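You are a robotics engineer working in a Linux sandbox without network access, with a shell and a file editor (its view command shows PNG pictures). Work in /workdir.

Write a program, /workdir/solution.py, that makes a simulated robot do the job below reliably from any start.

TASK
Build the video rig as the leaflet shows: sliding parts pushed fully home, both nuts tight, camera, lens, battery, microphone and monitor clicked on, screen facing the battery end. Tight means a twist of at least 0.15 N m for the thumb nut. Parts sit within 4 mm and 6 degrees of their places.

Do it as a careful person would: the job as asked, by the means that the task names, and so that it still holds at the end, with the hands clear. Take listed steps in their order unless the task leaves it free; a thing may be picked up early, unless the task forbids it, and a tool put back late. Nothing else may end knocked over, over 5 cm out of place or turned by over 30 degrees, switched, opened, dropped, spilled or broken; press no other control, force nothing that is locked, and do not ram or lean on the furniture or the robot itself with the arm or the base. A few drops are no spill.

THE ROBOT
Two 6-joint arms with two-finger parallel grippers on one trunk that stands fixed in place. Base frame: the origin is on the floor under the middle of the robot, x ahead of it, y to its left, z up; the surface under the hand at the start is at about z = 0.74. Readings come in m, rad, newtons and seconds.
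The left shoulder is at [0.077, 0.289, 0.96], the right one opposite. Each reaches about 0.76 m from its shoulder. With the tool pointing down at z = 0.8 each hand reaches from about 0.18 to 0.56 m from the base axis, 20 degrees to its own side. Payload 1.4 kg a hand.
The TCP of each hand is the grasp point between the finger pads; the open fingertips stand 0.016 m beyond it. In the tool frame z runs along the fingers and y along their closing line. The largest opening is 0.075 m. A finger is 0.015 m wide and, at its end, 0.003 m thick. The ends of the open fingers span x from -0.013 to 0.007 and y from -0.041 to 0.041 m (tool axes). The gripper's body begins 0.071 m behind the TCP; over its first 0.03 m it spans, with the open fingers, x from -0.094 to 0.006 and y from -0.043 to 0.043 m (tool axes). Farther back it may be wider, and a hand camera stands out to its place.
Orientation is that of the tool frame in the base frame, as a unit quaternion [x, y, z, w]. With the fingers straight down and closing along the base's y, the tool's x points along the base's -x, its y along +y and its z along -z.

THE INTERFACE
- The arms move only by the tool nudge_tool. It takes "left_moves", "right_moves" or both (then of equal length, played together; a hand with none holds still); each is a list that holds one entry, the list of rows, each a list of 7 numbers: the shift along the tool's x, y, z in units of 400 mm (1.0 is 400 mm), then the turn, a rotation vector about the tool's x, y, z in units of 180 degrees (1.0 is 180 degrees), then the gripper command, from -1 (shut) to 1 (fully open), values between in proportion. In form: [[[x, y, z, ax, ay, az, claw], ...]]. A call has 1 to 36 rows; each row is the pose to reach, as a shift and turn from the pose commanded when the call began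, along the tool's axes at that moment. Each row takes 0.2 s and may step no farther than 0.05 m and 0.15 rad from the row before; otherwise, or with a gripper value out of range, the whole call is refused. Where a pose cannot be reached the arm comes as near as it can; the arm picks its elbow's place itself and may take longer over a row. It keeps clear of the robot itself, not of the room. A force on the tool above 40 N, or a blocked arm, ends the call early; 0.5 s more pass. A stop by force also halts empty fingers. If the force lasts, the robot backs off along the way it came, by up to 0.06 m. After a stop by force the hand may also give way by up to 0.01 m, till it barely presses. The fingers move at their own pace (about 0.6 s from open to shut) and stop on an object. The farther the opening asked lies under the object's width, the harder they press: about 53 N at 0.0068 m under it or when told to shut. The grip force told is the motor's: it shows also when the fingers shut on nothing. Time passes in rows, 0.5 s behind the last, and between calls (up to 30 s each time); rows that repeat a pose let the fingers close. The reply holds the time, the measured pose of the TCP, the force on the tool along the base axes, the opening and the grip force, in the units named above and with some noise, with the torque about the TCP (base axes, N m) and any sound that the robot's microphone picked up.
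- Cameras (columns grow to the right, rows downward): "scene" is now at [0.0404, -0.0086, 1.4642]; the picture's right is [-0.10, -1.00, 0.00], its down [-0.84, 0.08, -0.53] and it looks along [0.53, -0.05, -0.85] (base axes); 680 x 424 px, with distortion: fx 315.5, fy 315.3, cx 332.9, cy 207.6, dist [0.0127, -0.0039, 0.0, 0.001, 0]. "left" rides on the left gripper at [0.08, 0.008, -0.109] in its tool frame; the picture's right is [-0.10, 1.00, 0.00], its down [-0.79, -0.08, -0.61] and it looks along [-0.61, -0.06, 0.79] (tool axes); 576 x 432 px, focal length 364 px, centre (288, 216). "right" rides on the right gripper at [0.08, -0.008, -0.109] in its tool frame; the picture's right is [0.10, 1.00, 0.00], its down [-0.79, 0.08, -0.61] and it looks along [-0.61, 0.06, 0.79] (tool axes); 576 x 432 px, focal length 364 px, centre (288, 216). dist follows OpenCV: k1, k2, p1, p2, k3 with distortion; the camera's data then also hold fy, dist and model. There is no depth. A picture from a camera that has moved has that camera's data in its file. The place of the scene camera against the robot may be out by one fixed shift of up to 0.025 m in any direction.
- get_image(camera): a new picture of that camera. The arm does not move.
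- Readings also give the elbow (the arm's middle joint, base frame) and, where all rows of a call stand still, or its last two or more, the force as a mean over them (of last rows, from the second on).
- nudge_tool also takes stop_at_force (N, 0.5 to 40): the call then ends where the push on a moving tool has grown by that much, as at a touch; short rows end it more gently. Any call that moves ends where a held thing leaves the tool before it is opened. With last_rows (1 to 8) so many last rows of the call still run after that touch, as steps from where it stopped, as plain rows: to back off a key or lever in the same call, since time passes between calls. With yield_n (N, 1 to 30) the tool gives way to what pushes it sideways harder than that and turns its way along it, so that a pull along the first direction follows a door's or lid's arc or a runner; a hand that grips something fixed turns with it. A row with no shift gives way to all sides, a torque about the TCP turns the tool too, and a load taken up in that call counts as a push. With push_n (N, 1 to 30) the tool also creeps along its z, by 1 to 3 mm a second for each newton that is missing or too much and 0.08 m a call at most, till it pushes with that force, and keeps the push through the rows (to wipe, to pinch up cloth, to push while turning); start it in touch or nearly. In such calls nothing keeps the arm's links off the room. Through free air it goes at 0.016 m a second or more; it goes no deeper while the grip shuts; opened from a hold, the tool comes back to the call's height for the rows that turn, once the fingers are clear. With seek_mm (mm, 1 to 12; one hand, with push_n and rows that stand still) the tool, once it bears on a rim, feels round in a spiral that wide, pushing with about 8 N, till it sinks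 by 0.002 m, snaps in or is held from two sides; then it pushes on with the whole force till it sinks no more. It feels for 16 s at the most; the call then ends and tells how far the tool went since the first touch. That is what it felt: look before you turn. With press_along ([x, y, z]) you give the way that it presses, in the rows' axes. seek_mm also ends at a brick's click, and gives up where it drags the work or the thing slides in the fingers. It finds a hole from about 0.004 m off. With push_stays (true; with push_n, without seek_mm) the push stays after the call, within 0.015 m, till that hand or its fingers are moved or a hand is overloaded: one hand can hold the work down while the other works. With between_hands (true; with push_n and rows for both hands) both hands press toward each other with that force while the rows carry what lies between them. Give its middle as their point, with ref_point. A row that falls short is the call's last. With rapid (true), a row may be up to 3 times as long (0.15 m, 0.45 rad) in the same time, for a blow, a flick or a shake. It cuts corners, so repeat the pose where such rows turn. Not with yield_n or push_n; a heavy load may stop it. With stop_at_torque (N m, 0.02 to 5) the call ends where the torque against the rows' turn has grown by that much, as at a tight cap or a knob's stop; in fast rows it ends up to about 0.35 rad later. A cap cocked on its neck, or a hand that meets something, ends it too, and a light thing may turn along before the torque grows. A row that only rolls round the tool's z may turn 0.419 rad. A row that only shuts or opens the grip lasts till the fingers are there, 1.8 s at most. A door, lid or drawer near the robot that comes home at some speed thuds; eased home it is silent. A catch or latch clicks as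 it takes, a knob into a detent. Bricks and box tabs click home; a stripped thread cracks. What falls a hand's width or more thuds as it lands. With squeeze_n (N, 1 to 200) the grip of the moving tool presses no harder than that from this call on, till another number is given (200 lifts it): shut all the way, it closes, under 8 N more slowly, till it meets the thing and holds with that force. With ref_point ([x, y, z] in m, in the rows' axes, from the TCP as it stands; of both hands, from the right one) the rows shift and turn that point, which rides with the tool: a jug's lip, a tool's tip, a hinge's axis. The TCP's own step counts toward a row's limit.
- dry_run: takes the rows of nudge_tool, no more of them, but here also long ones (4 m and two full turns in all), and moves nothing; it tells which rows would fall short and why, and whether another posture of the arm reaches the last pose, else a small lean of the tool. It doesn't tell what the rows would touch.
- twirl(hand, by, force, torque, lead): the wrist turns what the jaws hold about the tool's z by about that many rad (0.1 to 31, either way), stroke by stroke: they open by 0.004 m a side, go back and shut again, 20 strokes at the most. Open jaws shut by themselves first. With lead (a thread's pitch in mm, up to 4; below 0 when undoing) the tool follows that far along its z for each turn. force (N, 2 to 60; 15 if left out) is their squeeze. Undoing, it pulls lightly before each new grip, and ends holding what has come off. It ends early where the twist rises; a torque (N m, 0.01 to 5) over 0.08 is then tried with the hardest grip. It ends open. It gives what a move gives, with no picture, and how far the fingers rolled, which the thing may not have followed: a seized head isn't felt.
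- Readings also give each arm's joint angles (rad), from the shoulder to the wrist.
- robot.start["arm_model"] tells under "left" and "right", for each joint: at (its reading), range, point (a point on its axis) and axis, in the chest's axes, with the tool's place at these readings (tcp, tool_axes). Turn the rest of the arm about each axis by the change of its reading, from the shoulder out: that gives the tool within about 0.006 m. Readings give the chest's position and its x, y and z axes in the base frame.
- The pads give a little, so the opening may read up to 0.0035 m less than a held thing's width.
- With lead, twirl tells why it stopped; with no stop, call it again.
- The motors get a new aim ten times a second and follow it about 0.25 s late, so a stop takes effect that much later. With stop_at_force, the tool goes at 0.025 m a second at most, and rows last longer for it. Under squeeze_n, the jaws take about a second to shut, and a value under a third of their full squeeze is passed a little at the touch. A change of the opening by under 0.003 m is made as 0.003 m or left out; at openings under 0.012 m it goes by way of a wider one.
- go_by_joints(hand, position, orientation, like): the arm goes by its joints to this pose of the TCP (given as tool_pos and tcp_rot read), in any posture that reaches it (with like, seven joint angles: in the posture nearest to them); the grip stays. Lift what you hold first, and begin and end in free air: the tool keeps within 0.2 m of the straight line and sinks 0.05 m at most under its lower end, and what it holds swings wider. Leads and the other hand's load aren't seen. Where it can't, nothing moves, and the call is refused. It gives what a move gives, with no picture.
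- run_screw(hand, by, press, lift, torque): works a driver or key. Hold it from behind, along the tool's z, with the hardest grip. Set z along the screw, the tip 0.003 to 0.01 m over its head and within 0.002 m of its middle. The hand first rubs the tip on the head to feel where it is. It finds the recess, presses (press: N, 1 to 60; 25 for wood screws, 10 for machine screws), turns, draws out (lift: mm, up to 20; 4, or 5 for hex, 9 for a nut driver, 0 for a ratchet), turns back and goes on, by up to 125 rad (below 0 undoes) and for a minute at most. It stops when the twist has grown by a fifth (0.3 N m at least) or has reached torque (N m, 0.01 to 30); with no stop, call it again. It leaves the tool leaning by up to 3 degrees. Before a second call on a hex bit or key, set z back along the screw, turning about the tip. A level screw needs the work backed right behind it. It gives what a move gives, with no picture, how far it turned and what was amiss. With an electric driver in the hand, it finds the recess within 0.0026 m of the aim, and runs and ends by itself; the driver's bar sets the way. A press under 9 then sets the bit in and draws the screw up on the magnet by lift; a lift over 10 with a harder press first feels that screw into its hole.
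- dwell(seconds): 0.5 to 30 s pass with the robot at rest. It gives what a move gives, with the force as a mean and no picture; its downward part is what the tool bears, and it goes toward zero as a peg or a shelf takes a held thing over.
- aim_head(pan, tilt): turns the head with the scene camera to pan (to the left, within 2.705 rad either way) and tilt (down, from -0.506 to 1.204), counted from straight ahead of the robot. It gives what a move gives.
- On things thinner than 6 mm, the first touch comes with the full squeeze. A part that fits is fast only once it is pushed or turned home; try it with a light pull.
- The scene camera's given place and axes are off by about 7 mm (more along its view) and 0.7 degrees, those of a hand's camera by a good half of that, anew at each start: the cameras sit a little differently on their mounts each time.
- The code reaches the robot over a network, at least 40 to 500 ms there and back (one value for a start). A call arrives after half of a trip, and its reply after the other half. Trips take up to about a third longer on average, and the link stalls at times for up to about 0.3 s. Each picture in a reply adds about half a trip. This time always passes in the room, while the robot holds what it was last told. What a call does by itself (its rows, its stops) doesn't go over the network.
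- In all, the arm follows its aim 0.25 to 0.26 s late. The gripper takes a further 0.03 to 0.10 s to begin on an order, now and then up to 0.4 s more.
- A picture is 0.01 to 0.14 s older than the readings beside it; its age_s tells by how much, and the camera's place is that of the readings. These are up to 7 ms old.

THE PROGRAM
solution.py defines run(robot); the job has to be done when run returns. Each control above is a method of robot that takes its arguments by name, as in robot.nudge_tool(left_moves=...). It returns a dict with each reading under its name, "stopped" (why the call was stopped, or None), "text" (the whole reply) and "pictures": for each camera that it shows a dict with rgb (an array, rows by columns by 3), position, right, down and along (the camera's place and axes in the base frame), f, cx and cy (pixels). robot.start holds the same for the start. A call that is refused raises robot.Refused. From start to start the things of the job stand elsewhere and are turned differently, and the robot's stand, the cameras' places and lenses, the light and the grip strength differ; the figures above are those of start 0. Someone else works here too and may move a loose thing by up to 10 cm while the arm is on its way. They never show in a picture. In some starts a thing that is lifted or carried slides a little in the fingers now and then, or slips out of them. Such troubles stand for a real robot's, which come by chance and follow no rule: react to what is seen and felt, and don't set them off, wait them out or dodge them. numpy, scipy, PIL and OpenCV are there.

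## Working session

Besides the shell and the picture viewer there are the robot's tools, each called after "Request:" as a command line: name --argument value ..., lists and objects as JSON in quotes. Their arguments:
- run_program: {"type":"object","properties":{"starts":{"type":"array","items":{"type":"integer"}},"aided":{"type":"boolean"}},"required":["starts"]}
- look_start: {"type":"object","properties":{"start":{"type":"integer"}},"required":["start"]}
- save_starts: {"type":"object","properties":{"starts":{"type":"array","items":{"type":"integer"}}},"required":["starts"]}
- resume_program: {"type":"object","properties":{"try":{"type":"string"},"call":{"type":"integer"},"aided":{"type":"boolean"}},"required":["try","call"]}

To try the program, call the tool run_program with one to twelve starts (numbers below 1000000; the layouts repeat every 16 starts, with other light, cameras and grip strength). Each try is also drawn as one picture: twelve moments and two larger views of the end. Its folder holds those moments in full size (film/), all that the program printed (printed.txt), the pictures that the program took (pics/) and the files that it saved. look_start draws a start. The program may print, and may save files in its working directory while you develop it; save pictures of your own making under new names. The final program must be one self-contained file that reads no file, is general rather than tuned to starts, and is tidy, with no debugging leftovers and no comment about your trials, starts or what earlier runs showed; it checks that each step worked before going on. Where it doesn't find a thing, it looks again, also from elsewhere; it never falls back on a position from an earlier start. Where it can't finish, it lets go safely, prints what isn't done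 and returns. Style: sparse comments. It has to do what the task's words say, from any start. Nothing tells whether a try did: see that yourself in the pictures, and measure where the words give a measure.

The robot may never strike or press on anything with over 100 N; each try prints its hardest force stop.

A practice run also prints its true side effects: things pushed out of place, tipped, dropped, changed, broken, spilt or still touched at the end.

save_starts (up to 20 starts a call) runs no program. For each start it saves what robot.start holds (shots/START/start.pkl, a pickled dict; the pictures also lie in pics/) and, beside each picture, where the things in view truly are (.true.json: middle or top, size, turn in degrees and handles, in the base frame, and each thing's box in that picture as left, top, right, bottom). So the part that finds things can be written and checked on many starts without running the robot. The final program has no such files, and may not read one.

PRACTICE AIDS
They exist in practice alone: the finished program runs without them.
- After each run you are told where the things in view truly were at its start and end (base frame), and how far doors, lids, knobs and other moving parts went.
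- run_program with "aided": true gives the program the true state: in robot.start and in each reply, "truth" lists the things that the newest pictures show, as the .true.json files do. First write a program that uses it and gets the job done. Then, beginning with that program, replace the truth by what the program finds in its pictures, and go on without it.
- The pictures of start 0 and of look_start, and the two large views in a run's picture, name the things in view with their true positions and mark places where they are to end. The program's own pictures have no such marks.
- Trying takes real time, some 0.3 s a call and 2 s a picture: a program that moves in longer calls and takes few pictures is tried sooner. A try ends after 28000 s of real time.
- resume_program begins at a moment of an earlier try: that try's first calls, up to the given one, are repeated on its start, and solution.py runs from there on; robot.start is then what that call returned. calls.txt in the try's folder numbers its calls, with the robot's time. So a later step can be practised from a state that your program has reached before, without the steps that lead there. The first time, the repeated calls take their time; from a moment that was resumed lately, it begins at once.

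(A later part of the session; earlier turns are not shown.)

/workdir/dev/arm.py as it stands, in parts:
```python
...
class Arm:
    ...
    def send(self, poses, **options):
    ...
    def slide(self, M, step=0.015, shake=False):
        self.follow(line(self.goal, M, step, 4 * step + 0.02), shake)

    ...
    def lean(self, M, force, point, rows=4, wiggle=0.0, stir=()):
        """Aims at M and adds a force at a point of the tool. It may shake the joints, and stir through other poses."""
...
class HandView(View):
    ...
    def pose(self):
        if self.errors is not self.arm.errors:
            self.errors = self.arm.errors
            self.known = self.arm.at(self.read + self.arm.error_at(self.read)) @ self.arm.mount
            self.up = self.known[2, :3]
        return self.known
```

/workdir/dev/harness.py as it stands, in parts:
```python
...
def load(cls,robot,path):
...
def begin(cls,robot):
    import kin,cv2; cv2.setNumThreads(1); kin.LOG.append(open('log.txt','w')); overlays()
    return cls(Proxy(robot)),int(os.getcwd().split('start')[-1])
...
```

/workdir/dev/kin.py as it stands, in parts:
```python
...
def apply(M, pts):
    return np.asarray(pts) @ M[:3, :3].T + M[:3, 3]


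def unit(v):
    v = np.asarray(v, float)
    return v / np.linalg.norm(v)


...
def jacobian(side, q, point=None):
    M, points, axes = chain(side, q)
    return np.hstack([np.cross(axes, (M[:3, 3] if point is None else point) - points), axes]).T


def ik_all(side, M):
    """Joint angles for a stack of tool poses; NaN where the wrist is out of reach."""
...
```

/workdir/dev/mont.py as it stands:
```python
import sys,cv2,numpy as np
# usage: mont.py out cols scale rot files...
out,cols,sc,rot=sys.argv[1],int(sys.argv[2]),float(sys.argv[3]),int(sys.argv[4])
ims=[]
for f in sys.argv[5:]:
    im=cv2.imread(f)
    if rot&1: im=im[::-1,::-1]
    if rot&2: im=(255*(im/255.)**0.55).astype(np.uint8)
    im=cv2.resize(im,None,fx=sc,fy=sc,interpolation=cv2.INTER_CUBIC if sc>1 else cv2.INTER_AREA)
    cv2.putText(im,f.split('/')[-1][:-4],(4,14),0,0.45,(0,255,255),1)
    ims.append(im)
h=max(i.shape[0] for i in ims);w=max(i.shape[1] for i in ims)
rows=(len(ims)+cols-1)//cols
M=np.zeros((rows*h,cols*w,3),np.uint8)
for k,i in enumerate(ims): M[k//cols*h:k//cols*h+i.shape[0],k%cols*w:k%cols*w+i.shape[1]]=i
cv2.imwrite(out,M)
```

```bash
cd /workdir; for s in 10 9 7; do echo == $s; awk '/DONE camera/{f=1} f' runs/037_start$s/log.txt | awk '/brace/{f=1} f||/TROUBLE/' | grep -v "\[ov" | head -16 | cut -c1-125; done
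```

```text
== 10
442   brace [ -0.3  -6.2  -0.9  11.5 -18.7  -7.2] [-0.2 -3.5 28.3]
443   push 10.0 7 [9.1 0.4 0.2] [1.5 7.2 1.8] [-5.2  0.  -4.9]
444   push 10.0 10 [9.4 1.4 0.4] [2.  6.5 1.9] [-3.9 -0.7 -6.9]
445   push 10.0 13 [9.6 0.5 0.6] [3.3 5.7 1.5] [-11.6   0.5  -8.1]
446   push 10.0 16 [9.8 1.6 1.1] [3.8 8.5 1.6] [ -8.7  -0.1 -10.1]
447   push 10.0 19 [10.2  1.4  1.4] [ 2.   8.6 -0. ] [-12.3   0.6 -11.2]
448   push 10.0 22 [10.7  0.9  1.7] [3.6 9.2 0.2] [-10.7   0.5 -10. ]
449   push 10.0 25 [11.2  2.   1.9] [ 5.9  7.5 -0.3] [-19.4   0.3 -14.8]
450   push 10.0 28 [11.9  1.6  3.5] [ 5.6  8.7 -0.9] [-18.6  -0.2 -14.4]
451   push 10.0 31 [12.6  2.2  4.9] [5.3 7.2 2.5] [-16.4   0.  -15.8]
452   push 10.0 34 [14.2  1.5  7.6] [ 7.5  4.2 -0. ] [-18.2   0.2 -15.3]
453   push 10.0 37 [16.4  2.2 12.1] [ 6. -0.  2.] [-17.9   0.1 -14.1]
458   push 10.0 -3 [6.3 0.1 2.5] [-5.   8.1 -1.1] [3.1 0.1 0.6]
459   push 6.3 0 [6.8 0.4 3.1] [-3.  -1.2 -3.2] [ 3.9 -0.2 -3.1]
463   rig 0.58 0.95 533 [-2.3 -0.4  3.2 -8.9  2.9 -2.7] 1
463   fitted lens 0.16 0.55 0.99 depth 11.4 of 10.0 [  5.1  -0.1   0.    0.2 -19.6 -22.7]
== 9
404   brace [  2.   -5.5   1.9  24.1  12.6 -11.7] [-1.1  2.1 16.3]
405   push 10.0 7 [ 9.1 -1.5  0.2] [-9.3  7.   1. ] [-4.4  0.9 -4.3]
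406   push 10.0 10 [ 9.4 -1.6  0.5] [-9.1  5.8  0.5] [-9.2 -0.3 -6.1]
407   push 10.0 13 [ 9.9 -1.8  0.9] [-11.9   5.2   0.7] [-8.8  1.1 -8. ]
408   push 10.0 16 [10.3 -2.   1.3] [-12.3   2.8   0.3] [-2.7  4.6 -8.1]
409   push 10.0 19 [10.6 -2.3  1.3] [-13.2   4.2  -0.4] [-7.7  4.6 -8.2]
410   push 10.0 22 [11.2 -2.7  1.7] [-14.8   2.3  -2.7] [-15.8   1.6  -9.9]
411   push 10.0 25 [11.6 -3.1  2.4] [-17.6   5.2  -1.6] [-14.2   4.2 -11.8]
412   push 10.0 28 [12.9 -3.4  4.3] [-19.6   1.9  -4. ] [-15.5   2.6 -13. ]
413   push 10.0 31 [13.8 -3.7  5.5] [-20.9  -1.   -2.5] [-15.9   5.7 -13.6]
414   push 10.0 34 [16.6 -4.  10.2] [-21.3  -4.8  -1. ] [-15.9   6.7 -11.2]
415   push 10.0 37 [17.2 -4.5 11. ] [-22.5  -5.5  -1.8] [-22.8   5.2 -12. ]
420   push 10.0 -3 [4.9 1.5 2.5] [ 6.1 13.1  8. ] [ 0.2 -0.6  0.3]
421   push 4.9 0 [5.7 0.9 2.8] [ 6.7 -6.7  5. ] [ 0.1 -0.1 -0.2]
425   rig 0.60 0.96 503 [-0.1 -0.1  2.4 -6.7  6.5 -7.4] 1
425   fitted lens 0.17 0.71 0.99 depth 11.2 of 10.0 [  6.3   0.2   0.1  -0.1 -11.6  -1.4]
== 7
472   brace [ -5.1  -4.9   1.1  28.1 -30.2  -3.8] [-1.   0.4 19.9]
473   push 10.0 7 [ 9.2 -0.9  1.2] [-4.   6.4 -2.6] [ 0.5  1.9 -4.7]
474   push 10.0 10 [ 9.5 -1.2  1. ] [-5.1  6.1 -0.9] [-8.3  0.5 -5.9]
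475   push 10.0 13 [ 9.9 -1.2  1.4] [-6.7  4.5 -0.5] [-10.   -0.5  -7.5]
476   push 10.0 16 [10.1 -1.5  1.7] [-8.7  4.4 -0.5] [-13.3   0.5  -8.2]
477   push 10.0 19 [10.5 -1.8  2.4] [-11.1   7.7  -2.4] [-10.5   0.   -7.8]
478   push 10.0 22 [11.  -1.9  3.9] [-11.3   8.3  -2.6] [-13.9   1.6  -9.7]
479   push 10.0 25 [11.5 -2.   4.2] [-12.2   7.   -0.7] [-13.6   1.2 -10.2]
480   push 10.0 28 [12.2 -2.6  6.2] [-12.2   8.1  -2.3] [-16.3   1.  -11.9]
481   push 10.0 31 [13.4 -2.5  8.1] [-14.4   5.6  -1.3] [-24.1  -1.3 -12.7]
482   push 10.0 34 [15.2 -3.  10.8] [-15.4   1.8  -0.4] [-16.1   2.5 -12.6]
483   push 10.0 37 [16.6 -3.1 13.2] [-15.2  -1.5  -1. ] [-15.7   2.2 -13. ]
488   push 10.0 -3 [6.1 1.1 3.8] [6.6 7.3 3.7] [-1.   0.3  2.1]
489   push 6.1 0 [6.7 1.2 4.2] [ 4.4 -6.4  2.4] [ 6.3  1.5 -0.5]
493   rig 0.66 0.95 516 [ -3.5  -1.1   2.4 -10.8   6.5  -1. ] 1
493   fitted lens 0.23 0.71 0.99 depth 11.2 of 10.0 [ 5.2  0.  -0.   0.  -9.   1. ]
```

```bash
cd /workdir; for s in 12 2; do echo == $s; awk '/ site /{n++} n==11' runs/037_start$s/log.txt | cut -c1-90; done; grep -E "TROUBLE|DONE|TEXT|SLIP|LOST|found" runs/037_start11/log.txt | cut -c1-100
```

```text
== 12
263 site 1.5 inf [ 416.  -83. -102.] [ 400.  -80. -100.] []
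266   see base 0.78 0.92 [ 0.8 -0.1  0.1 -8.4  2.2 -4.2] []
269   grip base 11.9 10.6 [ 1.2 -0.3  0.3]
271   drag [-10.3   2.7   0.2] [ -4.7  -1.9  -1.9 -17.2   8.4   0.2] 11.9
272   drag [-11.    2.4   0.2] [ -9.4  -0.7  -1.9 -22.4  14.5   9.7] 11.9
273   drag [-12.4   2.3   0.2] [-14.1   0.3  -1.3 -23.3  29.4  19. ] 11.9
274   drag [-14.5   2.3   0.3] [-14.4  -0.1  -1.6 -27.   39.9  17.4] 11.9
275   drag [-16.7   2.3   0.3] [-14.5  -0.1  -1.2 -27.1  38.9  13.5] 11.9
276   drag [-18.9   2.3   0.4] [-14.7  -0.7  -1.4 -27.8  38.7  12. ] 11.9
277   drag [-21.1   2.2   0.4] [-14.9  -0.3  -0.9 -28.4  40.3  10.3] 11.9
278   drag [-23.3   2.2   0.4] [-15.3  -0.6  -1.  -28.8  41.9   7.1] 11.9
279   drag [-24.    2.1   0.5] [-15.3  -0.8  -0.9 -28.8  41.5   6.6] 11.9
280   drag [-24.    2.    0.5] [-15.3  -0.7  -0.9 -28.7  41.5   5.7] 11.9
281   drag [-24.    1.8   0.5] [-15.3  -0.7  -1.  -29.5  43.5   5.8] 11.9
285   see base 0.79 0.91 [  6.6  -0.7   1.2  -4.3   3.5 -16.6] []
== 2
262 site 5.5 inf [435. -70. -90.] [420. -80. -90.] []
265   see base 0.76 0.93 [ 0.7 -1.5  0.1 -7.7 -0.7 -0.4] []
268   grip base 12.0 10.6 [1.2 0.1 0.6]
270   drag [-9.2 -6.1 -0. ] [ -6.5  -4.2  -1.3 -11.2  18.3  -7.5] 12.0
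271   drag [-10.1  -6.7  -0.1] [-11.5  -7.1  -1.5 -19.9  36.5  -9.5] 12.0
272   drag [-11.9  -7.8  -0.1] [-16.6 -10.3  -1.6 -29.1  63.1 -11. ] 12.0
273   drag [-14.4  -9.3  -0.1] [-16.8 -10.1  -0.9 -26.3  61.8 -13.2] 12.0
274   drag [-16.9 -10.8  -0.2] [-17.5 -10.3  -1.1 -26.3  62.5 -12.6] 12.0
275   drag [-19.5 -12.3  -0.2] [-17.9 -10.6  -0.9 -27.4  64.9 -12.7] 12.0
276   drag [-22.2 -13.9  -0.2] [-18.2 -10.7  -0.8 -28.6  71.7 -13.1] 12.0
277   drag [-24.  -15.5  -0.3] [-18.6 -10.7  -0.3 -27.6  70.4 -12.4] 12.0
278   drag [-24.  -17.1  -0.3] [-18.8 -10.7  -0.3 -27.   70.7 -13.4] 12.0
279   drag [-24.  -18.8  -0.4] [-18.8 -10.7  -0.1 -24.5  70.2 -13.1] 12.0
280   drag [-24.  -20.4  -0.4] [-18.5 -10.5   0.1 -22.6  71.  -10.7] 12.0
284   see base 0.77 0.93 [ 1.4 -4.3  1.4 -5.1  1.4 -3.4] []
38 DONE survey real 233 cpu 61 mem 369 sim 76
99 TEXT  row 1 (row 1: the arm can't take that pose from this posture; short by 0.0 m and 0.052 rad)
249 DONE room real 890 cpu 80 mem 463 sim 471
293 DONE rod real 1047 cpu 82 mem 463 sim 566
336 DONE rod real 1192 cpu 84 mem 463 sim 658
386 DONE focus real 1431 cpu 89 mem 463 sim 769
420 TEXT heard: snap 4
425 DONE camera real 1610 cpu 91 mem 463 sim 850
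463 TEXT heard: snap 4
474 DONE lens real 1807 cpu 96 mem 463 sim 955
532 DONE matte real 2021 cpu 101 mem 463 sim 1081
550 TROUBLE the battery lies the other way round
572 TROUBLE the battery lies the other way round
688 TROUBLE the battery does not go on
777 TROUBLE the battery does not go on
874 TROUBLE the battery does not go on
914 TEXT heard: snap 15
920 DONE battery real 3873 cpu 126 mem 463 sim 1997
971 DONE filter real 4077 cpu 135 mem 463 sim 2129
983 TROUBLE the left arm stopped in row 12 (left hand): the held thing left the tool; the commanded 
1010 DONE matte real 4201 cpu 141 mem 463 sim 2226
1041 DONE plate real 4308 cpu 144 mem 463 sim 2292
1089 TROUBLE the nut does not show
1098 TROUBLE the nut does not show
1105 TROUBLE the nut does not show
1207 DONE nut real 5242 cpu 153 mem 463 sim 2811
1227 TROUBLE the nut is not where it was
1234   found nut [ 183.4 -371.7  748. ] was [ 184.6 -370.7  748. ] [0. 0. 1.]
1357 DONE nut real 6133 cpu 167 mem 463 sim 3234
1395 TROUBLE the mic is not where it was
1404   found mic [459.5 259.1 765.3] was [460.3 267.3 765.3] [0. 0. 1.]
1437 TEXT heard: snap 4
1442 DONE mic real 6491 cpu 177 mem 463 sim 3413
1492 TEXT heard: snap 4
1510 DONE monitor real 6788 cpu 186 mem 463 sim 3578
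```

```bash
cd /workdir; python dev/mont.py /tmp/b.png 2 0.9 1 runs/037_start2/pics/284*t.png runs/037_start12/pics/285*t.png; cat > solution.py <<'E'
import sys; sys.path.insert(0,'/workdir/dev')
from harness import *
from job import *
def run(robot):
    w,s=begin(Builder,robot); a=w.arms[0]; L=[]
    a.opening=0; T=pose(DOWN,(0.34,0.15,0.762)); a.slide(T,0.03,True); r=unit(np.array([0.28,-0.15,0])); t=np.cross(Z,r)
    for F in [-5*Z,-15*Z,-25*Z]+[-28*Z+f*r for f in (5,10,15,20,10,0,-5,-10,-15,0)]+[-28*Z+f*t for f in (7,14,0)]+[0*Z]:
        try: a.lean(T,F,0.016*Z,3,0.3); a.send([a.aim]*3)
        except Trouble as e: print(e); break
        L.append((F,a.aim,a.read,a.force,np.array(a.reply['left_moment'])))
    pickle.dump(L,open('L.pkl','wb'))
E
```

```text
[ WARN:0@0.008] global loadsave.cpp:275 findDecoder imread_('runs/037_start2/pics/284*t.png'): can't open/read file: check file path/integrity
Traceback (most recent call last):
  File "/workdir/dev/mont.py", line 7, in <module>
    if rot&1: im=im[::-1,::-1]
                 ~~^^^^^^^^^^^
TypeError: 'NoneType' object is not subscriptable
```

View /tmp/b.png

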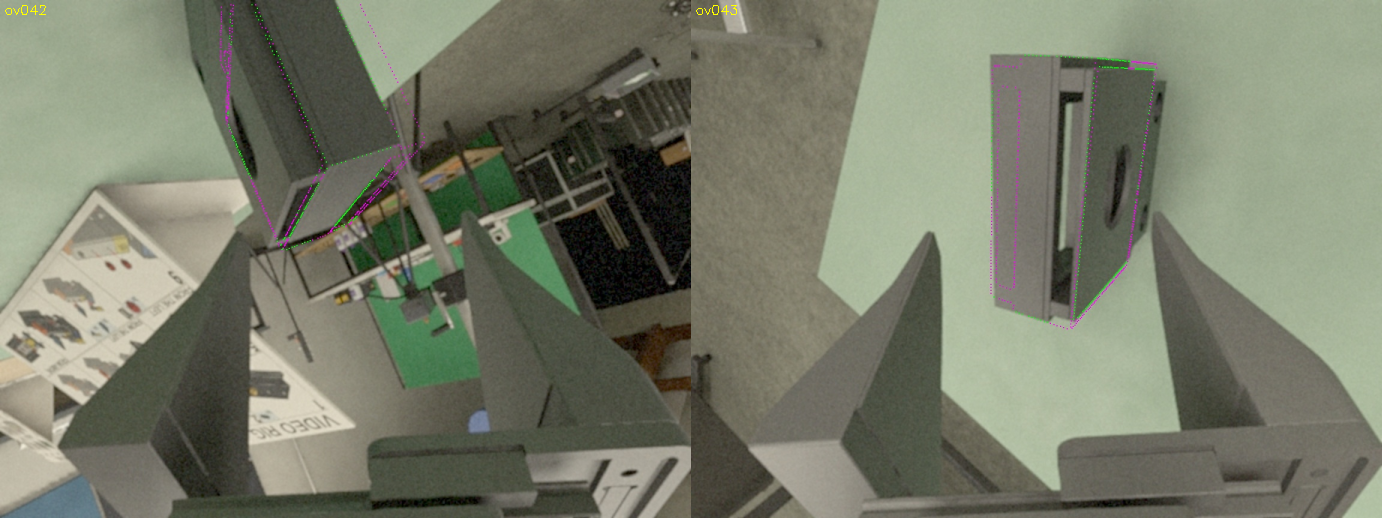

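Request:
run_program --starts '[2]' --aided true

```text
start 2: the program ran to its end; ended at 54 s after 35 calls; force stops 0; side effects: none; picture: runs/038_start2/film.png
truly, at the start (base frame, m): rig base middle [0.49, 0.093, 0.769], turned -130.0 degrees; support rod middle [0.275, 0.323, 0.759], turned -155.0 degrees; support rod middle [0.32, 0.344, 0.759], turned -155.0 degrees; focus unit middle [0.449, 0.269, 0.774], turned -91.0 degrees; matte box middle [0.595, 0.301, 0.794], turned 150.0 degrees; filter frame middle [0.44, 0.43, 0.795], turned -118.0 degrees; top plate middle [0.676, -0.383, 0.749], turned 118.0 degrees; box camera middle [0.402, -0.247, 0.769], turned -26.0 degrees; camera lens middle [0.29, -0.008, 0.77], turned -172.0 degrees; rig battery middle [0.271, -0.273, 0.756], turned -86.0 degrees; thumb nut middle [0.259, -0.341, 0.748], turned -29.0 degrees; thumb nut middle [0.529, -0.071, 0.748], turned 35.0 degrees; camera microphone middle [0.319, -0.437, 0.755], turned 170.0 degrees; camera monitor middle [0.377, -0.124, 0.752], turned 9.0 degrees; rod rest middle [0.298, 0.334, 0.749], turned -65.0 degrees; filter rest middle [0.44, 0.43, 0.755], turned -118.0 degrees
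truly, at the end (base frame, m): rig base middle [0.49, 0.093, 0.769], turned -130.0 degrees; support rod middle [0.275, 0.323, 0.759], turned -155.0 degrees; support rod middle [0.32, 0.344, 0.759], turned -155.0 degrees; focus unit middle [0.449, 0.269, 0.774], turned -91.0 degrees; matte box middle [0.595, 0.301, 0.794], turned 150.0 degrees; filter frame middle [0.44, 0.43, 0.795], turned -118.0 degrees; top plate middle [0.676, -0.383, 0.749], turned 118.0 degrees; box camera middle [0.402, -0.247, 0.769], turned -26.0 degrees; camera lens middle [0.29, -0.008, 0.77], turned -172.0 degrees; rig battery middle [0.271, -0.273, 0.756], turned -86.0 degrees; thumb nut middle [0.259, -0.341, 0.748], turned -29.0 degrees; thumb nut middle [0.529, -0.071, 0.748], turned 35.0 degrees; camera microphone middle [0.319, -0.437, 0.755], turned 170.0 degrees; camera monitor middle [0.377, -0.124, 0.752], turned 9.0 degrees; lens rest middle [0.291, -0.004, 0.746], turned -82.0 degrees; rod rest middle [0.298, 0.334, 0.749], turned -65.0 degrees
```

```bash
cd /workdir; rm /tmp/b.png; ls runs/037_start2/pics/*.png | wc -l;  ls runs/037_start2/pics/ | grep png | sed 's/_.*//' | tr '\n' ' ' | cut -c1-400; cat > /tmp/g.py <<'E'
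import sys; sys.path.insert(0,'/workdir/dev')
from harness import *
from job import *
np.set_printoptions(precision=2,linewidth=200)
for F,aim,read,f,m in pickle.load(open('/workdir/runs/038_start2/L.pkl','rb')):
    lag=ik_all('left',aim)-read; tau=-jacobian('left',read).T@np.r_[f,m]
    print(F.round(),-f.round(),(STIFFNESS*lag)[:5].round(1),tau[:5].round(1),(fk('left',read)[:3,3]*1000).round())
E
python /tmp/g.py | tr -s ' '
```

```text
124
000 000 000 006 009 011 014 016 019 023 025 029 032 034 037 039 042 046 048 054 063 067 075 080 099 1008 1011 102 1031 1034 104 1053 1056 1076 1079 1098 1101 1120 1123 1143 1146 1165 1168 1187 1190 1210 122 127 134 136 144 148 174 177 201 204 228 231 251 255 275 278 298 301 321 324 344 347 368 372 391 395 414 418 437 440 460 463 483 486 507 510 530 533 552 555 576 579 599 602 621 625 644 647 667 6
[-0. -0. -5.] [-1. 1. -2.] [0. 0.6 0.2 0.1 0. ] [-0.1 0.6 0.6 0.1 0.1] [337. 152. 757.]
[ -0. -0. -15.] [ -2. 1. -11.] [ 0. 3.3 1.6 -0.3 0.2] [-0.1 3.7 2.5 0.1 0.3] [337. 153. 756.]
[ -0. -0. -25.] [ -1. 0. -18.] [ 0. 6.2 3. -0.8 0.3] [ 0.2 5.6 3.1 -0.3 0.3] [336. 154. 756.]
[ 4. -2. -28.] [ -1. 0. -18.] [ 0. 5.5 2.1 -2.5 0.4] [ 0.1 5.5 2.9 -0.5 0.3] [337. 153. 756.]
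[ 9. -5. -28.] [ 3. -2. -15.] [-0.1 4.3 0.3 -3.9 0.3] [ 0.1 3.6 0.5 -1.6 0.3] [338. 152. 756.]
[ 13. -7. -28.] [ 6. -4. -11.] [-0.2 2.6 -0.9 -5.6 0.2] [ 0.1 1.5 -1.7 -2.3 0.1] [338. 152. 756.]
[ 18. -9. -28.] [ 7. -4. -7.] [-0.1 1.3 -2.5 -7.1 0.2] [-0.1 0.3 -2.6 -2.5 0.1] [340. 151. 756.]
[ 9. -5. -28.] [ -1. 1. -13.] [-0.1 3.6 1.5 -4.6 0.3] [ 0. 4.3 2.4 -0.2 0.3] [338. 152. 756.]
[ 0. -0. -28.] [ -4. 2. -20.] [ 0. 6.6 3.8 -1.4 0.4] [-0. 7. 4.7 0.2 0.5] [335. 155. 755.]
[ -4. 2. -28.] [ -5. 3. -23.] [-0.1 8.2 5. 0.3 0.4] [-0. 7.9 5.5 0.4 0.5] [334. 155. 755.]
[ -9. 5. -28.] [ -6. 4. -26.] [-0. 8.9 7. 1.4 0.5] [-0.1 9.2 6.5 0.6 0.6] [331. 157. 754.]
[-13. 7. -28.] [-10. 5. -30.] [ 0. 10. 8.5 2.9 0.5] [ 0.2 11.1 8.8 1.6 0.5] [329. 158. 753.]
[ 0. -0. -28.] [ 0. -0. -22.] [-0.1 7.1 3.3 -0.8 0.4] [ 0.1 6.3 2.8 -1. 0.3] [336. 153. 756.]
[ 3. 6. -28.] [ -1. 7. -21.] [-1.9 6.7 3.3 -1.1 1.6] [-1.6 7. 4.6 0.2 1.5] [337. 156. 755.]
[ 7. 12. -28.] [ 6. 12. -20.] [-4.1 6.5 3.6 -1.2 2.8] [-4.4 5.8 2.6 -0.8 2.8] [339. 157. 755.]
[ 0. 0. -28.] [ -2. 0. -20.] [ 0. 6.7 4. -1.2 0.4] [ 0.1 6.2 3.4 -0.5 0.3] [337. 154. 756.]
[0. 0. 0.] [-1. 0. 2.] [ 0.1 -0.8 -0.3 0.1 -0. ] [ 0.1 -0.3 0.3 0.4 -0.1] [337. 152. 758.]
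```

```bash
cd /workdir; cat > /tmp/g.py <<'E'
import sys; sys.path.insert(0,'/workdir/dev')
from harness import *
from job import *
np.set_printoptions(precision=2,linewidth=200)
L=pickle.load(open('/workdir/runs/038_start2/L.pkl','rb'))
lag=np.array([ik_all('left',l[1])-l[2] for l in L]); tau=np.array([-jacobian('left',l[2]).T@np.r_[l[3],l[4]] for l in L])
for j in range(5):
    A=np.c_[lag[1:,j],np.tanh(np.diff(lag[:,j])/0.005),np.ones(len(L)-1)]; x=np.linalg.lstsq(A,tau[1:,j],rcond=None)[0]; print(j+1,x,(A@x-tau[1:,j]).std().round(2))
N=[]
for l in L:
    J=jacobian('left',l[2],apply(fk('left',l[2]),0.016*Z))[:3,1:4]; n=np.linalg.svd(J)[2][-1]; N.append(n/n[2])
N=np.array(N); y=-(N[:,:2]*lag[:,1:3]).sum(1)*80; A=np.c_[lag[:,3],np.tanh(np.diff(lag[:,3],prepend=0)/.005),np.ones(len(L))]; x=np.linalg.lstsq(A,y,rcond=None)[0]; print(x,(A@x-y).std(),N[0])
E
python /tmp/g.py
```

```text
1 [87.85 -0.15  0.09] 0.1
2 [78.17  0.4   0.  ] 0.57
3 [75.45  0.21  0.3 ] 0.68
4 [12.38  0.36  0.16] 0.38
5 [ 9.5   0.07 -0.01] 0.06
[13.4   0.44 -0.09] 0.30922930507002744 [ 0.56 -0.87  1.  ]
```

```bash
cd /workdir; awk '$1>=532 && $1<=650' runs/037_start11/log.txt | grep -vE "weight|push -5" | cut -c1-112 | tr -s ' '
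```

```text
532 rig 0.59 0.89 454 [-2.8 0.7 0. -1.2 11. 7. ] 1
532 fitted matte 0.75 0.99 0.94 depth 61.9 of 62.0 [ 3.1 1.2 -3.6 2.9 -30.6 8.8]
532 [ov36]
532 DONE matte real 2021 cpu 101 mem 463 sim 1081
532 battery right 2.5 [ 460. -364.9 756. ] 0
536 see battery 0.61 1.00 [ 1.7 2.3 0.8 -5.2 7.5 5.4] [0.018, -0.003, -0.003]
539 grip battery 55.7 56.0 [-0.4 -0.6 0.2]
541 hold battery 0.58/0.95 0.59/0.95 0.59/0.95 199 [ 0.8 -0.3 0.3 -0.6 -5.9 -0.3]
543 hold battery 0.58/0.96 0.58/0.96 0.58/0.96 199 [ 0.7 -0.2 0.4 -0.8 -7.2 1.6]
546 down [ 1.5 1.6 1.8 -2. -6.9 7.5]
550 see battery 0.64 1.00 [ 0.8 0.3 -1.2 2.1 7. 4.8] [0.021, -0.003, -0.002]
550 TROUBLE the battery lies the other way round
551 battery right 2.5 [ 460. -364.9 756. ] 0
554 see battery 0.73 1.00 [ 1.8 0.6 0.4 0.3 -5.6 -2.1] [-0.019, -0.022, -0.022]
557 grip battery 55.7 56.0 [-0.9 0.3 0.4]
559 hold battery 0.63/0.95 0.64/0.95 0.64/0.95 151 [ 1.4 -0.2 0.7 -1.4 -5.6 1.3]
562 hold battery 0.59/0.95 0.59/0.95 0.59/0.95 151 [ 1.5 -0.2 0.7 -2. -4.4 0.8]
565 down [ 0.8 2.3 -1.1 1.4 6.8 8.2]
569 see battery 0.62 1.00 [ 0.8 0.4 -0.8 2.3 0.5 2.3] [-0.018, -0.022, -0.022]
569 battery right 1.5 [ 415. -290. 740.] 45
572 see battery 0.54 1.00 [ 0.7 1. 1.2 -2.2 -3.6 3.4] [0.056, -0.018, -0.014]
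572 TROUBLE the battery lies the other way round
573 battery right 2.5 [ 460. -364.9 756. ] 0
577 see battery 0.70 1.00 [ 1.1 1.5 -1.9 -0.8 -3.2 -1. ] [-0.02, -0.024, -0.025]
580 grip battery 55.7 56.0 [ 0.1 0.8 -0.6]
582 hold battery 0.62/0.96 0.62/0.96 0.62/0.96 151 [ 0.2 -0.2 -0. 2.3 -7. -0.9]
585 hold battery 0.60/0.96 0.60/0.96 0.60/0.96 151 [ 0.2 -0.2 -0. 1.5 -6. -1.4]
588 down [ 1. 2.5 -0.2 0.1 4.4 10.6]
592 see battery 0.64 1.00 [ 1.5 0.8 -0.6 4.5 -2.2 2.9] [-0.02, -0.024, -0.024]
592 battery right 1.5 [ 415. -290. 740.] 45
595 see battery 0.61 1.00 [ 0.4 0. 1.8 -4.4 -3.5 2. ] [-0.052, -0.053, -0.033]
600 grip battery 55.7 56.0 [0.6 0.1 0.5]
602 hold battery 0.74/0.95 0.73/0.95 0.74/0.95 88 [ 0.5 -0.2 0.3 -0.6 -0.3 0.8]
604 hold battery 0.80/0.97 0.79/0.96 0.79/0.95 89 [ 0.2 -0.1 0.5 -1. -3. 0.9]
607 down [-2. 2.5 -1.8 3.1 13.7 5.5]
611 see battery 0.69 1.00 [-0. 0.6 -1.5 2.2 5.4 0.7] [-0.09, -0.128, -0.13]
611 battery right 0.0 False 0
614 see battery 0.59 1.00 [ 0.8 -0.3 -1.9 -0.3 -1.6 1.5] [-0.044, -0.033, -0.044]
619 grip battery 55.7 56.0 [ 0.2 -0.8 1.1]
621 hold battery 0.61/0.96 0.62/0.96 0.62/0.96 169 [ 0.2 -0.2 0.6 1.4 3.5 0.7]
624 hold battery 0.63/0.96 0.66/0.96 0.65/0.96 169 [-0. -0. 1. 1.6 -4.9 -0.5]
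624 rig 0.72 0.95 335 [ 3. -2.6 1. -13.3 -8.5 -5. ] 1
624 [ov37]
624 host 0.80 527 [ 0. -0.2 -0.3 2.4 4.4 -0.5]
624 [ov38]
628 hold battery 0.73/0.98 0.75/0.98 0.75/0.98 169 [-0. -0. 1. 0.3 -6.9 0.5]
628 host 0.85 488 [-0.1 -0.4 0.8 0.1 0.3 0.1]
628 [ov39]
630 push 5.0 3 [ 1.6 -6.7 -1.9] [ 5.5 -4.3 -3.8] [1.9 0.1 3.2]
635 push 2.0 2 [ 2.9 -1.3 -0.6] [ 4.7 -5.7 -7.6] [ 3.6 -1.4 -0.6]
636 push 5.0 3 [ 2.7 -1.8 -0.9] [ 2. -8.5 -3.4] [ 2.7 -1.2 3.5]
643 push 2.0 2 [ 3.1 -0.1 -0.5] [-4.8 -9.8 1.8] [-1.4 0.5 -1.1]
644 push 5.0 3 [ 2.8 -1.1 -0.9] [-4. -7.7 -5.1] [ 0.6 -0.7 2.1]
```

```bash
cd /workdir; awk '$1>=645 && $1<=920' runs/037_start11/log.txt | grep -E "push 5|battery [rl]|see|TROUBLE|TEXT|push 1" | cut -d']' -f1 | tr -s ' ' | tr '\n' ';' | sed 's/push 5.0 3//g'; ls runs/037_start11/pics | grep -E "^(5[3-9]|6[0-3]).*png" | tr '\n' ' '; python dev/mont.py /tmp/b.png 3 0.75 1 $(ls runs/037_start11/pics/{550,554,569,572,577,595}*png 2>/dev/null); python dev/mont.py /tmp/a.png 1 0.8 0 runs/037_start11/ov039.jpg
```

```text
652  [ 3.4 -0.3 -0.6;660  [ 4. -0.5 -0.7;665  [ 0.9 -7.4 -1.6;673  [ 4.3 -1. -1.1;680  [ 2.8 -5.1 -1.2;686  [ 2.8 2. -1.6;688 TROUBLE the battery does not go on;700 see battery 0.72 1.00 [ 0.6 -0.1 -0.3 -3. -4. -1.2;700 battery right 0.0 False 0;704 see battery 0.68 1.00 [ 2.6 0.9 -1.3 1.6 1.9 -2.4;717  [ 1. -6.4 -1.8;725  [ 1.6 -0.7 -0.9;733  [ 2.8 -0.7 -0.8;740  [ 2.7 -1.3 -0.7;748  [ 3.6 0.8 -0.9;753  [ 1.5 -6.9 -2.1;760  [ 2.5 0.3 -0.8;767  [ 2.2 -4.1 -0.6;775  [ 4.5 2.1 -0.8;777 TROUBLE the battery does not go on;789 see battery 0.68 1.00 [ 1.7 0.1 -1. 4.1 -1.2 2.5;789 battery right 0.2 False 12;792 see battery 0.58 1.00 [ 0.1 1.7 -1.2 6.9 -4. -8. ;807  [-1.2 -0.7 8.4;815  [0.5 0.4 0.7;823  [ 3.8 -0.2 -1.9;824 push 5.0 6 [ 7.6 -0.8 -4.4;830  [ 2.2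 -0.8 0.3;838  [ 7.4 1.8 -3. ;839 push 5.0 6 [ 9.8 -0.7 -5.3;847  [ 3.4 -5.3 6.3;855  [ 7.8 -1. -2.1;856 push 5.0 6 [10.2 -1.4 -3.9;864  [ 3. -4.6 0.7;872  [ 5. 3.4 -0.1;874 TROUBLE the battery does not go on;886 see battery 0.58 1.00 [ 0.8 1.1 -0.6 9.2 -4.4 -2.3;886 battery right 0.2 False 12;889 see battery 0.73 1.00 [ 0.6 -1.1 -1.1 0.4 -0.5 11.2;902  [ 1.5 -7.7 -1. ;907  [ 0.1 0.1 -3.8;908 push 5.0 6 [-0.1 0.5 -6.3;909 push 12.0 2 [-0.3 0. -6.4;910 push 12.0 4 [-0.7 -0.7 -6.9;911 push 12.0 6 [-0.5 -0.3 -7.7;912 push 12.0 8 [-0.4 -0.8 -8.7;913 push 12.0 10 [-0.1 -0.9 -9.5;914 TEXT heard: snap 15;914 push 12.0 12 [ 0.1 -0.2 -12.3;915 push 12.0 7 [ -0.3 -0.6 -12. ;916 push 12.0 0 [ -0.3 -0. -11.3;920 DONE battery real 3873 cpu 126 mem 463 sim 1997;537_left.png 540_left.png 547_left.png 551_left.png 556_left.png 559_left.png 563_left.png 581_left.png 583_left.png 588_right.png 593_right.png 595_right.png 602_right.png 606_right.png 611_right.png 615_right.png 622_right.png 625_right.png 630_right.png 635_right.png 638_right.png 
```

```bash
cd /workdir; cat > dev/pic.py <<'E'
import sys,glob,re
def pics(run):
    d=glob.glob(f'/workdir/runs/{run}')[0]
    calls=[int(l.split()[0]) for l in open(d+'/calls.txt') if 'get_image' in l]
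    P=sorted((p for p in glob.glob(d+'/pics/*.png') if '/000_' not in p),key=lambda p:int(re.findall(r'(\d+)_\w+.png',p)[0]))
    return dict(zip(calls,P))
if __name__=='__main__':
    P=pics(sys.argv[1]); print(*[P[min(P,key=lambda k:abs(k-int(c)))] for c in sys.argv[2:]])
E
awk '$1>=797 && $1<=824' runs/037_start11/log.txt | cut -c1-112 | tr -s ' '; python dev/mont.py /tmp/b.png 3 0.7 1 $(python dev/pic.py 037_start11 550 554 572 595 628 805); ls /tmp/b.png
```

```text
797 hold battery 0.61/0.95 0.60/0.95 0.60/0.95 173 [ 0.6 -0.1 0.6 2.9 4.8 1. ]
799 hold battery 0.77/0.94 0.76/0.94 0.76/0.94 174 [0.4 0.1 0.9 0.9 1.8 0.9]
799 rig 0.65 0.97 700 [ 2.6 -3.1 2.3 -15.6 -6.9 0.6] 1
799 [ov45]
799 host 0.62 509 [-0.1 0.2 -0.8 -0.7 0.4 2.2]
799 [ov46]
805 hold battery 0.78/0.98 0.78/0.97 0.78/0.97 176 [ 0.5 0. 0.9 2. -4. 2.6]
805 host 0.83 440 [-0.2 -1.6 -0.3 -1.7 -1.8 -0.4]
805 [ov47]
807 push 5.0 3 [-1.2 -0.7 8.4] [31. 11.8 0.1] [-0.3 -1.6 12.9]
808 push -5.0 0 [ 0.5 -6.7 0.4] [6.5 5.2 0.6] [-1. 0.9 0.6]
814 push 2.0 2 [-0.1 0.4 0.9] [ 7.6 6.7 -5.9] [ 2.5 -2. -0.4]
815 push 5.0 3 [0.5 0.4 0.7] [ 1.1 -2. -0.7] [ 4. -1.7 6.3]
816 push -5.0 0 [0.6 0.8 1.7] [ 3.8 -1.9 -2.3] [ 3.4 -2.6 -3.2]
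822 push 2.0 2 [ 3.3 1.3 -0.7] [-10.5 -7.7 -1.5] [-7.7 5.4 0.3]
823 push 5.0 3 [ 3.8 -0.2 -1.9] [-9.6 -6.4 -1. ] [-0.2 0.7 0. ]
824 push 5.0 6 [ 7.6 -0.8 -4.4] [ -9.9 -13.1 -1.9] [ 4. -0.9 0.1]
/tmp/b.png
```

View /tmp/b.png

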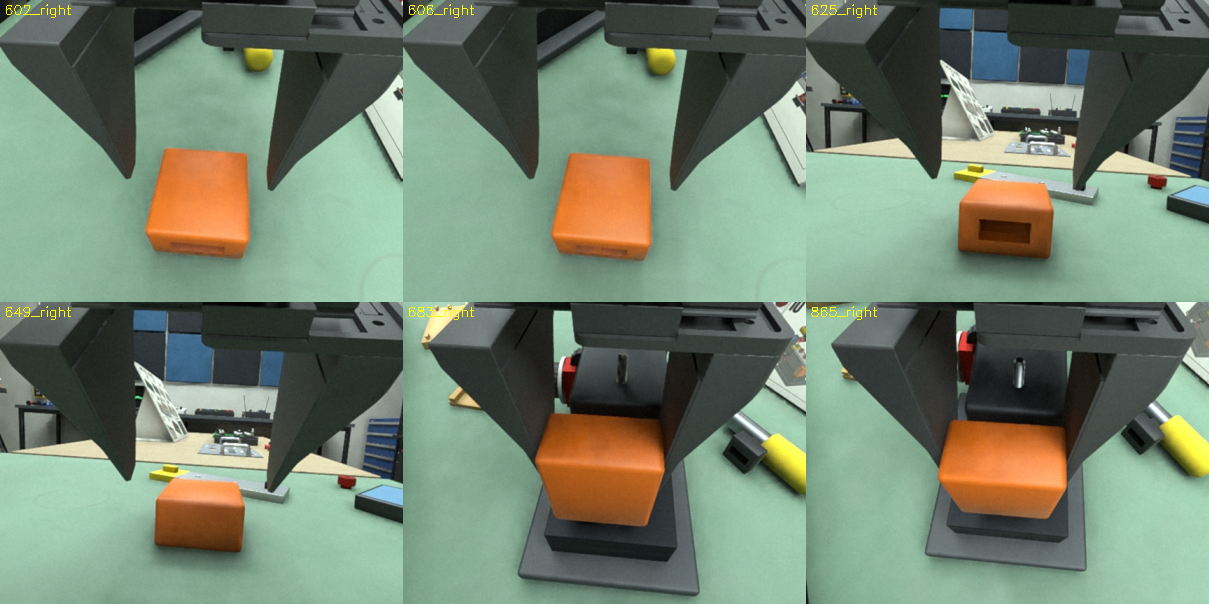

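```bash
cd /workdir; awk '$1>=960 && $1<=1010' runs/037_start11/log.txt | grep -vE "weight|push -5|\[ov|hold|host|rig " | cut -c1-100 | tr -s ' '; echo; awk '$1>=1055 && $1<=1125 || $1>=1185 && $1<=1207' runs/037_start11/log.txt | grep -vE "weight|push -5|hold|host|rig |overlook" | cut -c1-112 | tr -s ' '
```

```text
962 fitted rod 0.88 0.58 0.13 depth 67.5 of 65.0 [ 2.5 -0.2 -0.1 -0.1 -5. 6.8]
962 overlook left 0.65 27
964 fitted rod 0.48 0.62 0.14 depth 64.2 of 65.0 [-0.8 -0.3 0. -0.1 -1. 0.5]
964 overlook left 0.29 36
966 fitted focus 0.70 0.83 0.53 depth 134.7 of 135.0 [ -0.1 0.6 -2.1 -9.3 -20.1 -7.7]
966 overlook left 0.28 32
969 fitted matte 0.72 0.85 0.76 depth 59.2 of 62.0 [-2.6 0.3 -2.2 -7.9 -9.6 -1.4]
969 overlook left 0.26 34
971 fitted matte 0.70 0.89 0.75 depth 59.0 of 62.0 [-0.1 -0.6 -1.4 24. -7. 24. ]
971 DONE filter real 4077 cpu 135 mem 463 sim 2129
971 push on matte left 0.04 0.3
973 fitted matte 0.57 0.79 0.93 depth 57.8 of 62.0 [-1.3 -0.2 -0.2 1.9 -3.7 -1.3]
976 push 62.0 2 [64.4 -0.9 0.2] [ -2.5 -13.9 1. ] [-3.4 -8.5 -0.4]
977 push 62.0 12 [70.2 0.1 1. ] [ -0.7 -28.3 -0.9] [-10.6 5.1 1. ]
978 push 62.0 0 [61.3 0.5 0.1] [-1.7 -0.8 -1.9] [0.5 7.3 2.8]
982 fitted matte 0.60 0.82 0.93 depth 59.4 of 62.0 [-2.6 -0.3 -0.1 3.5 -3.7 -1.6]
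982 overlook left 0.28 36
983 TROUBLE the left arm stopped in row 12 (left hand): the held thing left the tool; the commanded 
984 push on matte left 0.04 0.3
987 fitted matte 0.46 0.86 0.70 depth 59.8 of 62.0 [ 0.7 -0.3 -1.9 -2.4 -3.7 -35.5]
990 push 62.0 2 [63.7 -0.1 0.3] [ 1. -7.5 0.1] [-1.4 -4.4 -1.4]
991 push 62.0 12 [69.2 -0.6 1. ] [ -2.8 -20.6 8.4] [-11.7 -1. -1.6]
992 push 62.0 0 [61.1 0.3 -0.1] [-0.6 4.3 6.4] [ 0.2 -0.1 0.2]
996 fitted matte 0.65 0.92 0.82 depth 61.2 of 62.0 [ -0.5 -0. -1.6 -1.4 -5.5 -20.8]
996 overlook right 1.14 23
1000 fitted rod 0.73 0.92 0.27 depth 64.3 of 65.0 [-0.7 0.3 -0.1 0.1 -1.1 -4.2]
1000 overlook left 1.02 25
1004 fitted rod 0.86 0.90 0.31 depth 66.6 of 65.0 [ 1.6 -0.4 -0.2 -0.4 -4.9 7.2]
1004 overlook right 0.32 33
1008 fitted focus 0.68 0.74 0.56 depth 134.8 of 135.0 [-0.2 0.1 -1.5 13.4 -4.6 1.7]
1008 overlook right 0.24 41
1010 fitted matte 0.72 0.94 0.74 depth 61.1 of 62.0 [ -0.8 0.1 -1.3 8. -0.5 -18. ]
1010 DONE matte real 4201 cpu 141 mem 463 sim 2226
1010 plate right 0.0 False 0

1058 [ov79]
1058 [ov80]
1060 push 5.0 3 [-0.1 -7.1 -2.9] [-3. 3.8 1.3] [-2.9 2.1 4.3]
1067 push 2.0 2 [ 1.2 -0.8 -1.1] [-2.5 -3.8 -4.2] [10.1 -4.5 -0.9]
1068 push 5.0 3 [-0. -0.6 -1. ] [ 0.4 3.9 -0.2] [-6.3 1. 6.8]
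1074 push 2.0 2 [-1.3 -0.1 -3.7] [-6.6 -0.9 9.3] [-7.8 3.3 4.6]
1075 push 5.0 3 [-0.5 -0.3 -4.3] [-3.5 1.7 0.4] [ 7.2 -2.6 0.8]
1077 push 2.0 1 [ 0.2 1.3 -3.8] [-2.6 -2.5 -1.6] [ 2. -1.3 -0.9]
1078 push 1.5 -3 [ 0.1 0.9 -3.4] [-4.3 -1.6 -3.6] [ 4.4 -1.6 -5.1]
1079 push 3.4 0 [-0.3 1. -3.9] [-1.9 -1.1 -1.8] [ 0.2 0.9 -1. ]
1082 push on nut right 0.022 2.4
1085 fitted nut 0.08 0.71 1.00 depth 2.3 of 8.8 [ 1.4 0.1 1.2 -0.5 6.5 -0.3]
1085 [ov81]
1089 fitted nut 0.70 0.85 1.00 depth 3.4 of 8.8 [ 0.6 0.4 -0. -7.8 1.3 0.3]
1089 [ov82]
1089 TROUBLE the nut does not show
1090 push on nut right 0.022 3.6
1094 fitted nut 0.05 0.66 1.00 depth -0.7 of 8.8 [ 0.9 -0.1 4.2 0.3 4.9 -0.2]
1094 [ov83]
1098 fitted nut 0.71 0.82 1.00 depth 2.9 of 8.8 [ 1.8 -0.6 0.6 -1.8 11.7 0.4]
1098 [ov84]
1098 TROUBLE the nut does not show
1099 push on nut right 0.022 4.6
1103 fitted nut 0.08 0.70 1.00 depth -1.2 of 8.8 [ 1.3 0.1 4.1 0.5 7.1 -0.3]
1103 [ov85]
1105 fitted nut 0.69 0.66 1.00 depth 2.4 of 8.8 [-0. -0.6 0.4 3.6 2.8 -0.4]
1105 [ov86]
1105 TROUBLE the nut does not show
1106 push on nut right 0.022 5.4
1108 fitted nut 0.47 0.78 1.00 depth 2.0 of 8.8 [ 2.9 -0.2 0.4 0.7 14.8 -0.8]
1108 [ov87]
1114 stroke 19 2.0 20.6 0.12 [ 0.2 0.2 0.9 1.7 2.4 -15.3] [0.16, -0.04, 0.03]
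1118 stroke 19 2.4 20.6 0.1 [ 0.6 -0.4 1.9 3.4 9.3 -11.4] [0.19, -0.12, 0.03]
1122 stroke 19 2.8 20.0 0.14 [ 0.8 -0.5 2. 1.6 6.7 -15.9] [0.0, 0.11, 0.06]
1187 stroke 19 8.9 19.4 0.11 [ -3.2 0.1 -2. -0.8 -8.5 -14.5] [0.0, 0.1, 0.11]
1191 stroke 19 9.3 19.4 0.11 [ -3. -0.2 -1.8 -1.1 -9.4 -14. ] [0.05, -0.01, 0.06]
1195 stroke 19 9.7 19.4 0.11 [ -2.2 -0.9 -1. 0.5 -8.6 -14.1] [0.02, -0.07, 0.08]
1199 stroke 19 10.1 19.4 0.11 [ -2.1 -0. -1.1 0.2 -6. -15.1] [-0.02, 0.0, 0.07]
1201 tighten 0.25 [-0.8 -0.8 -0.1 1.8 -3.1 24.2] [0.27, 0.04, 0.22] 18.9
1202 tighten 0.34 [-0.1 -0.3 -0. 1.4 1. 13.4] [0.11, -0.05, 0.28] 18.9
1203 tighten 0.39 [ 0.2 -0.2 -0. 0.7 1.9 8.2] [0.12, 0.01, 0.3] 18.9
1207 fitted nut 0.62 0.78 1.00 depth 9.8 of 8.8 [-0.4 0.1 -1. -1.5 -4.6 -0. ]
1207 [ov88]
1207 DONE nut real 5242 cpu 153 mem 463 sim 2811
1207 monitor right 5.1 [ 387. -501.4 782. ] 34
```

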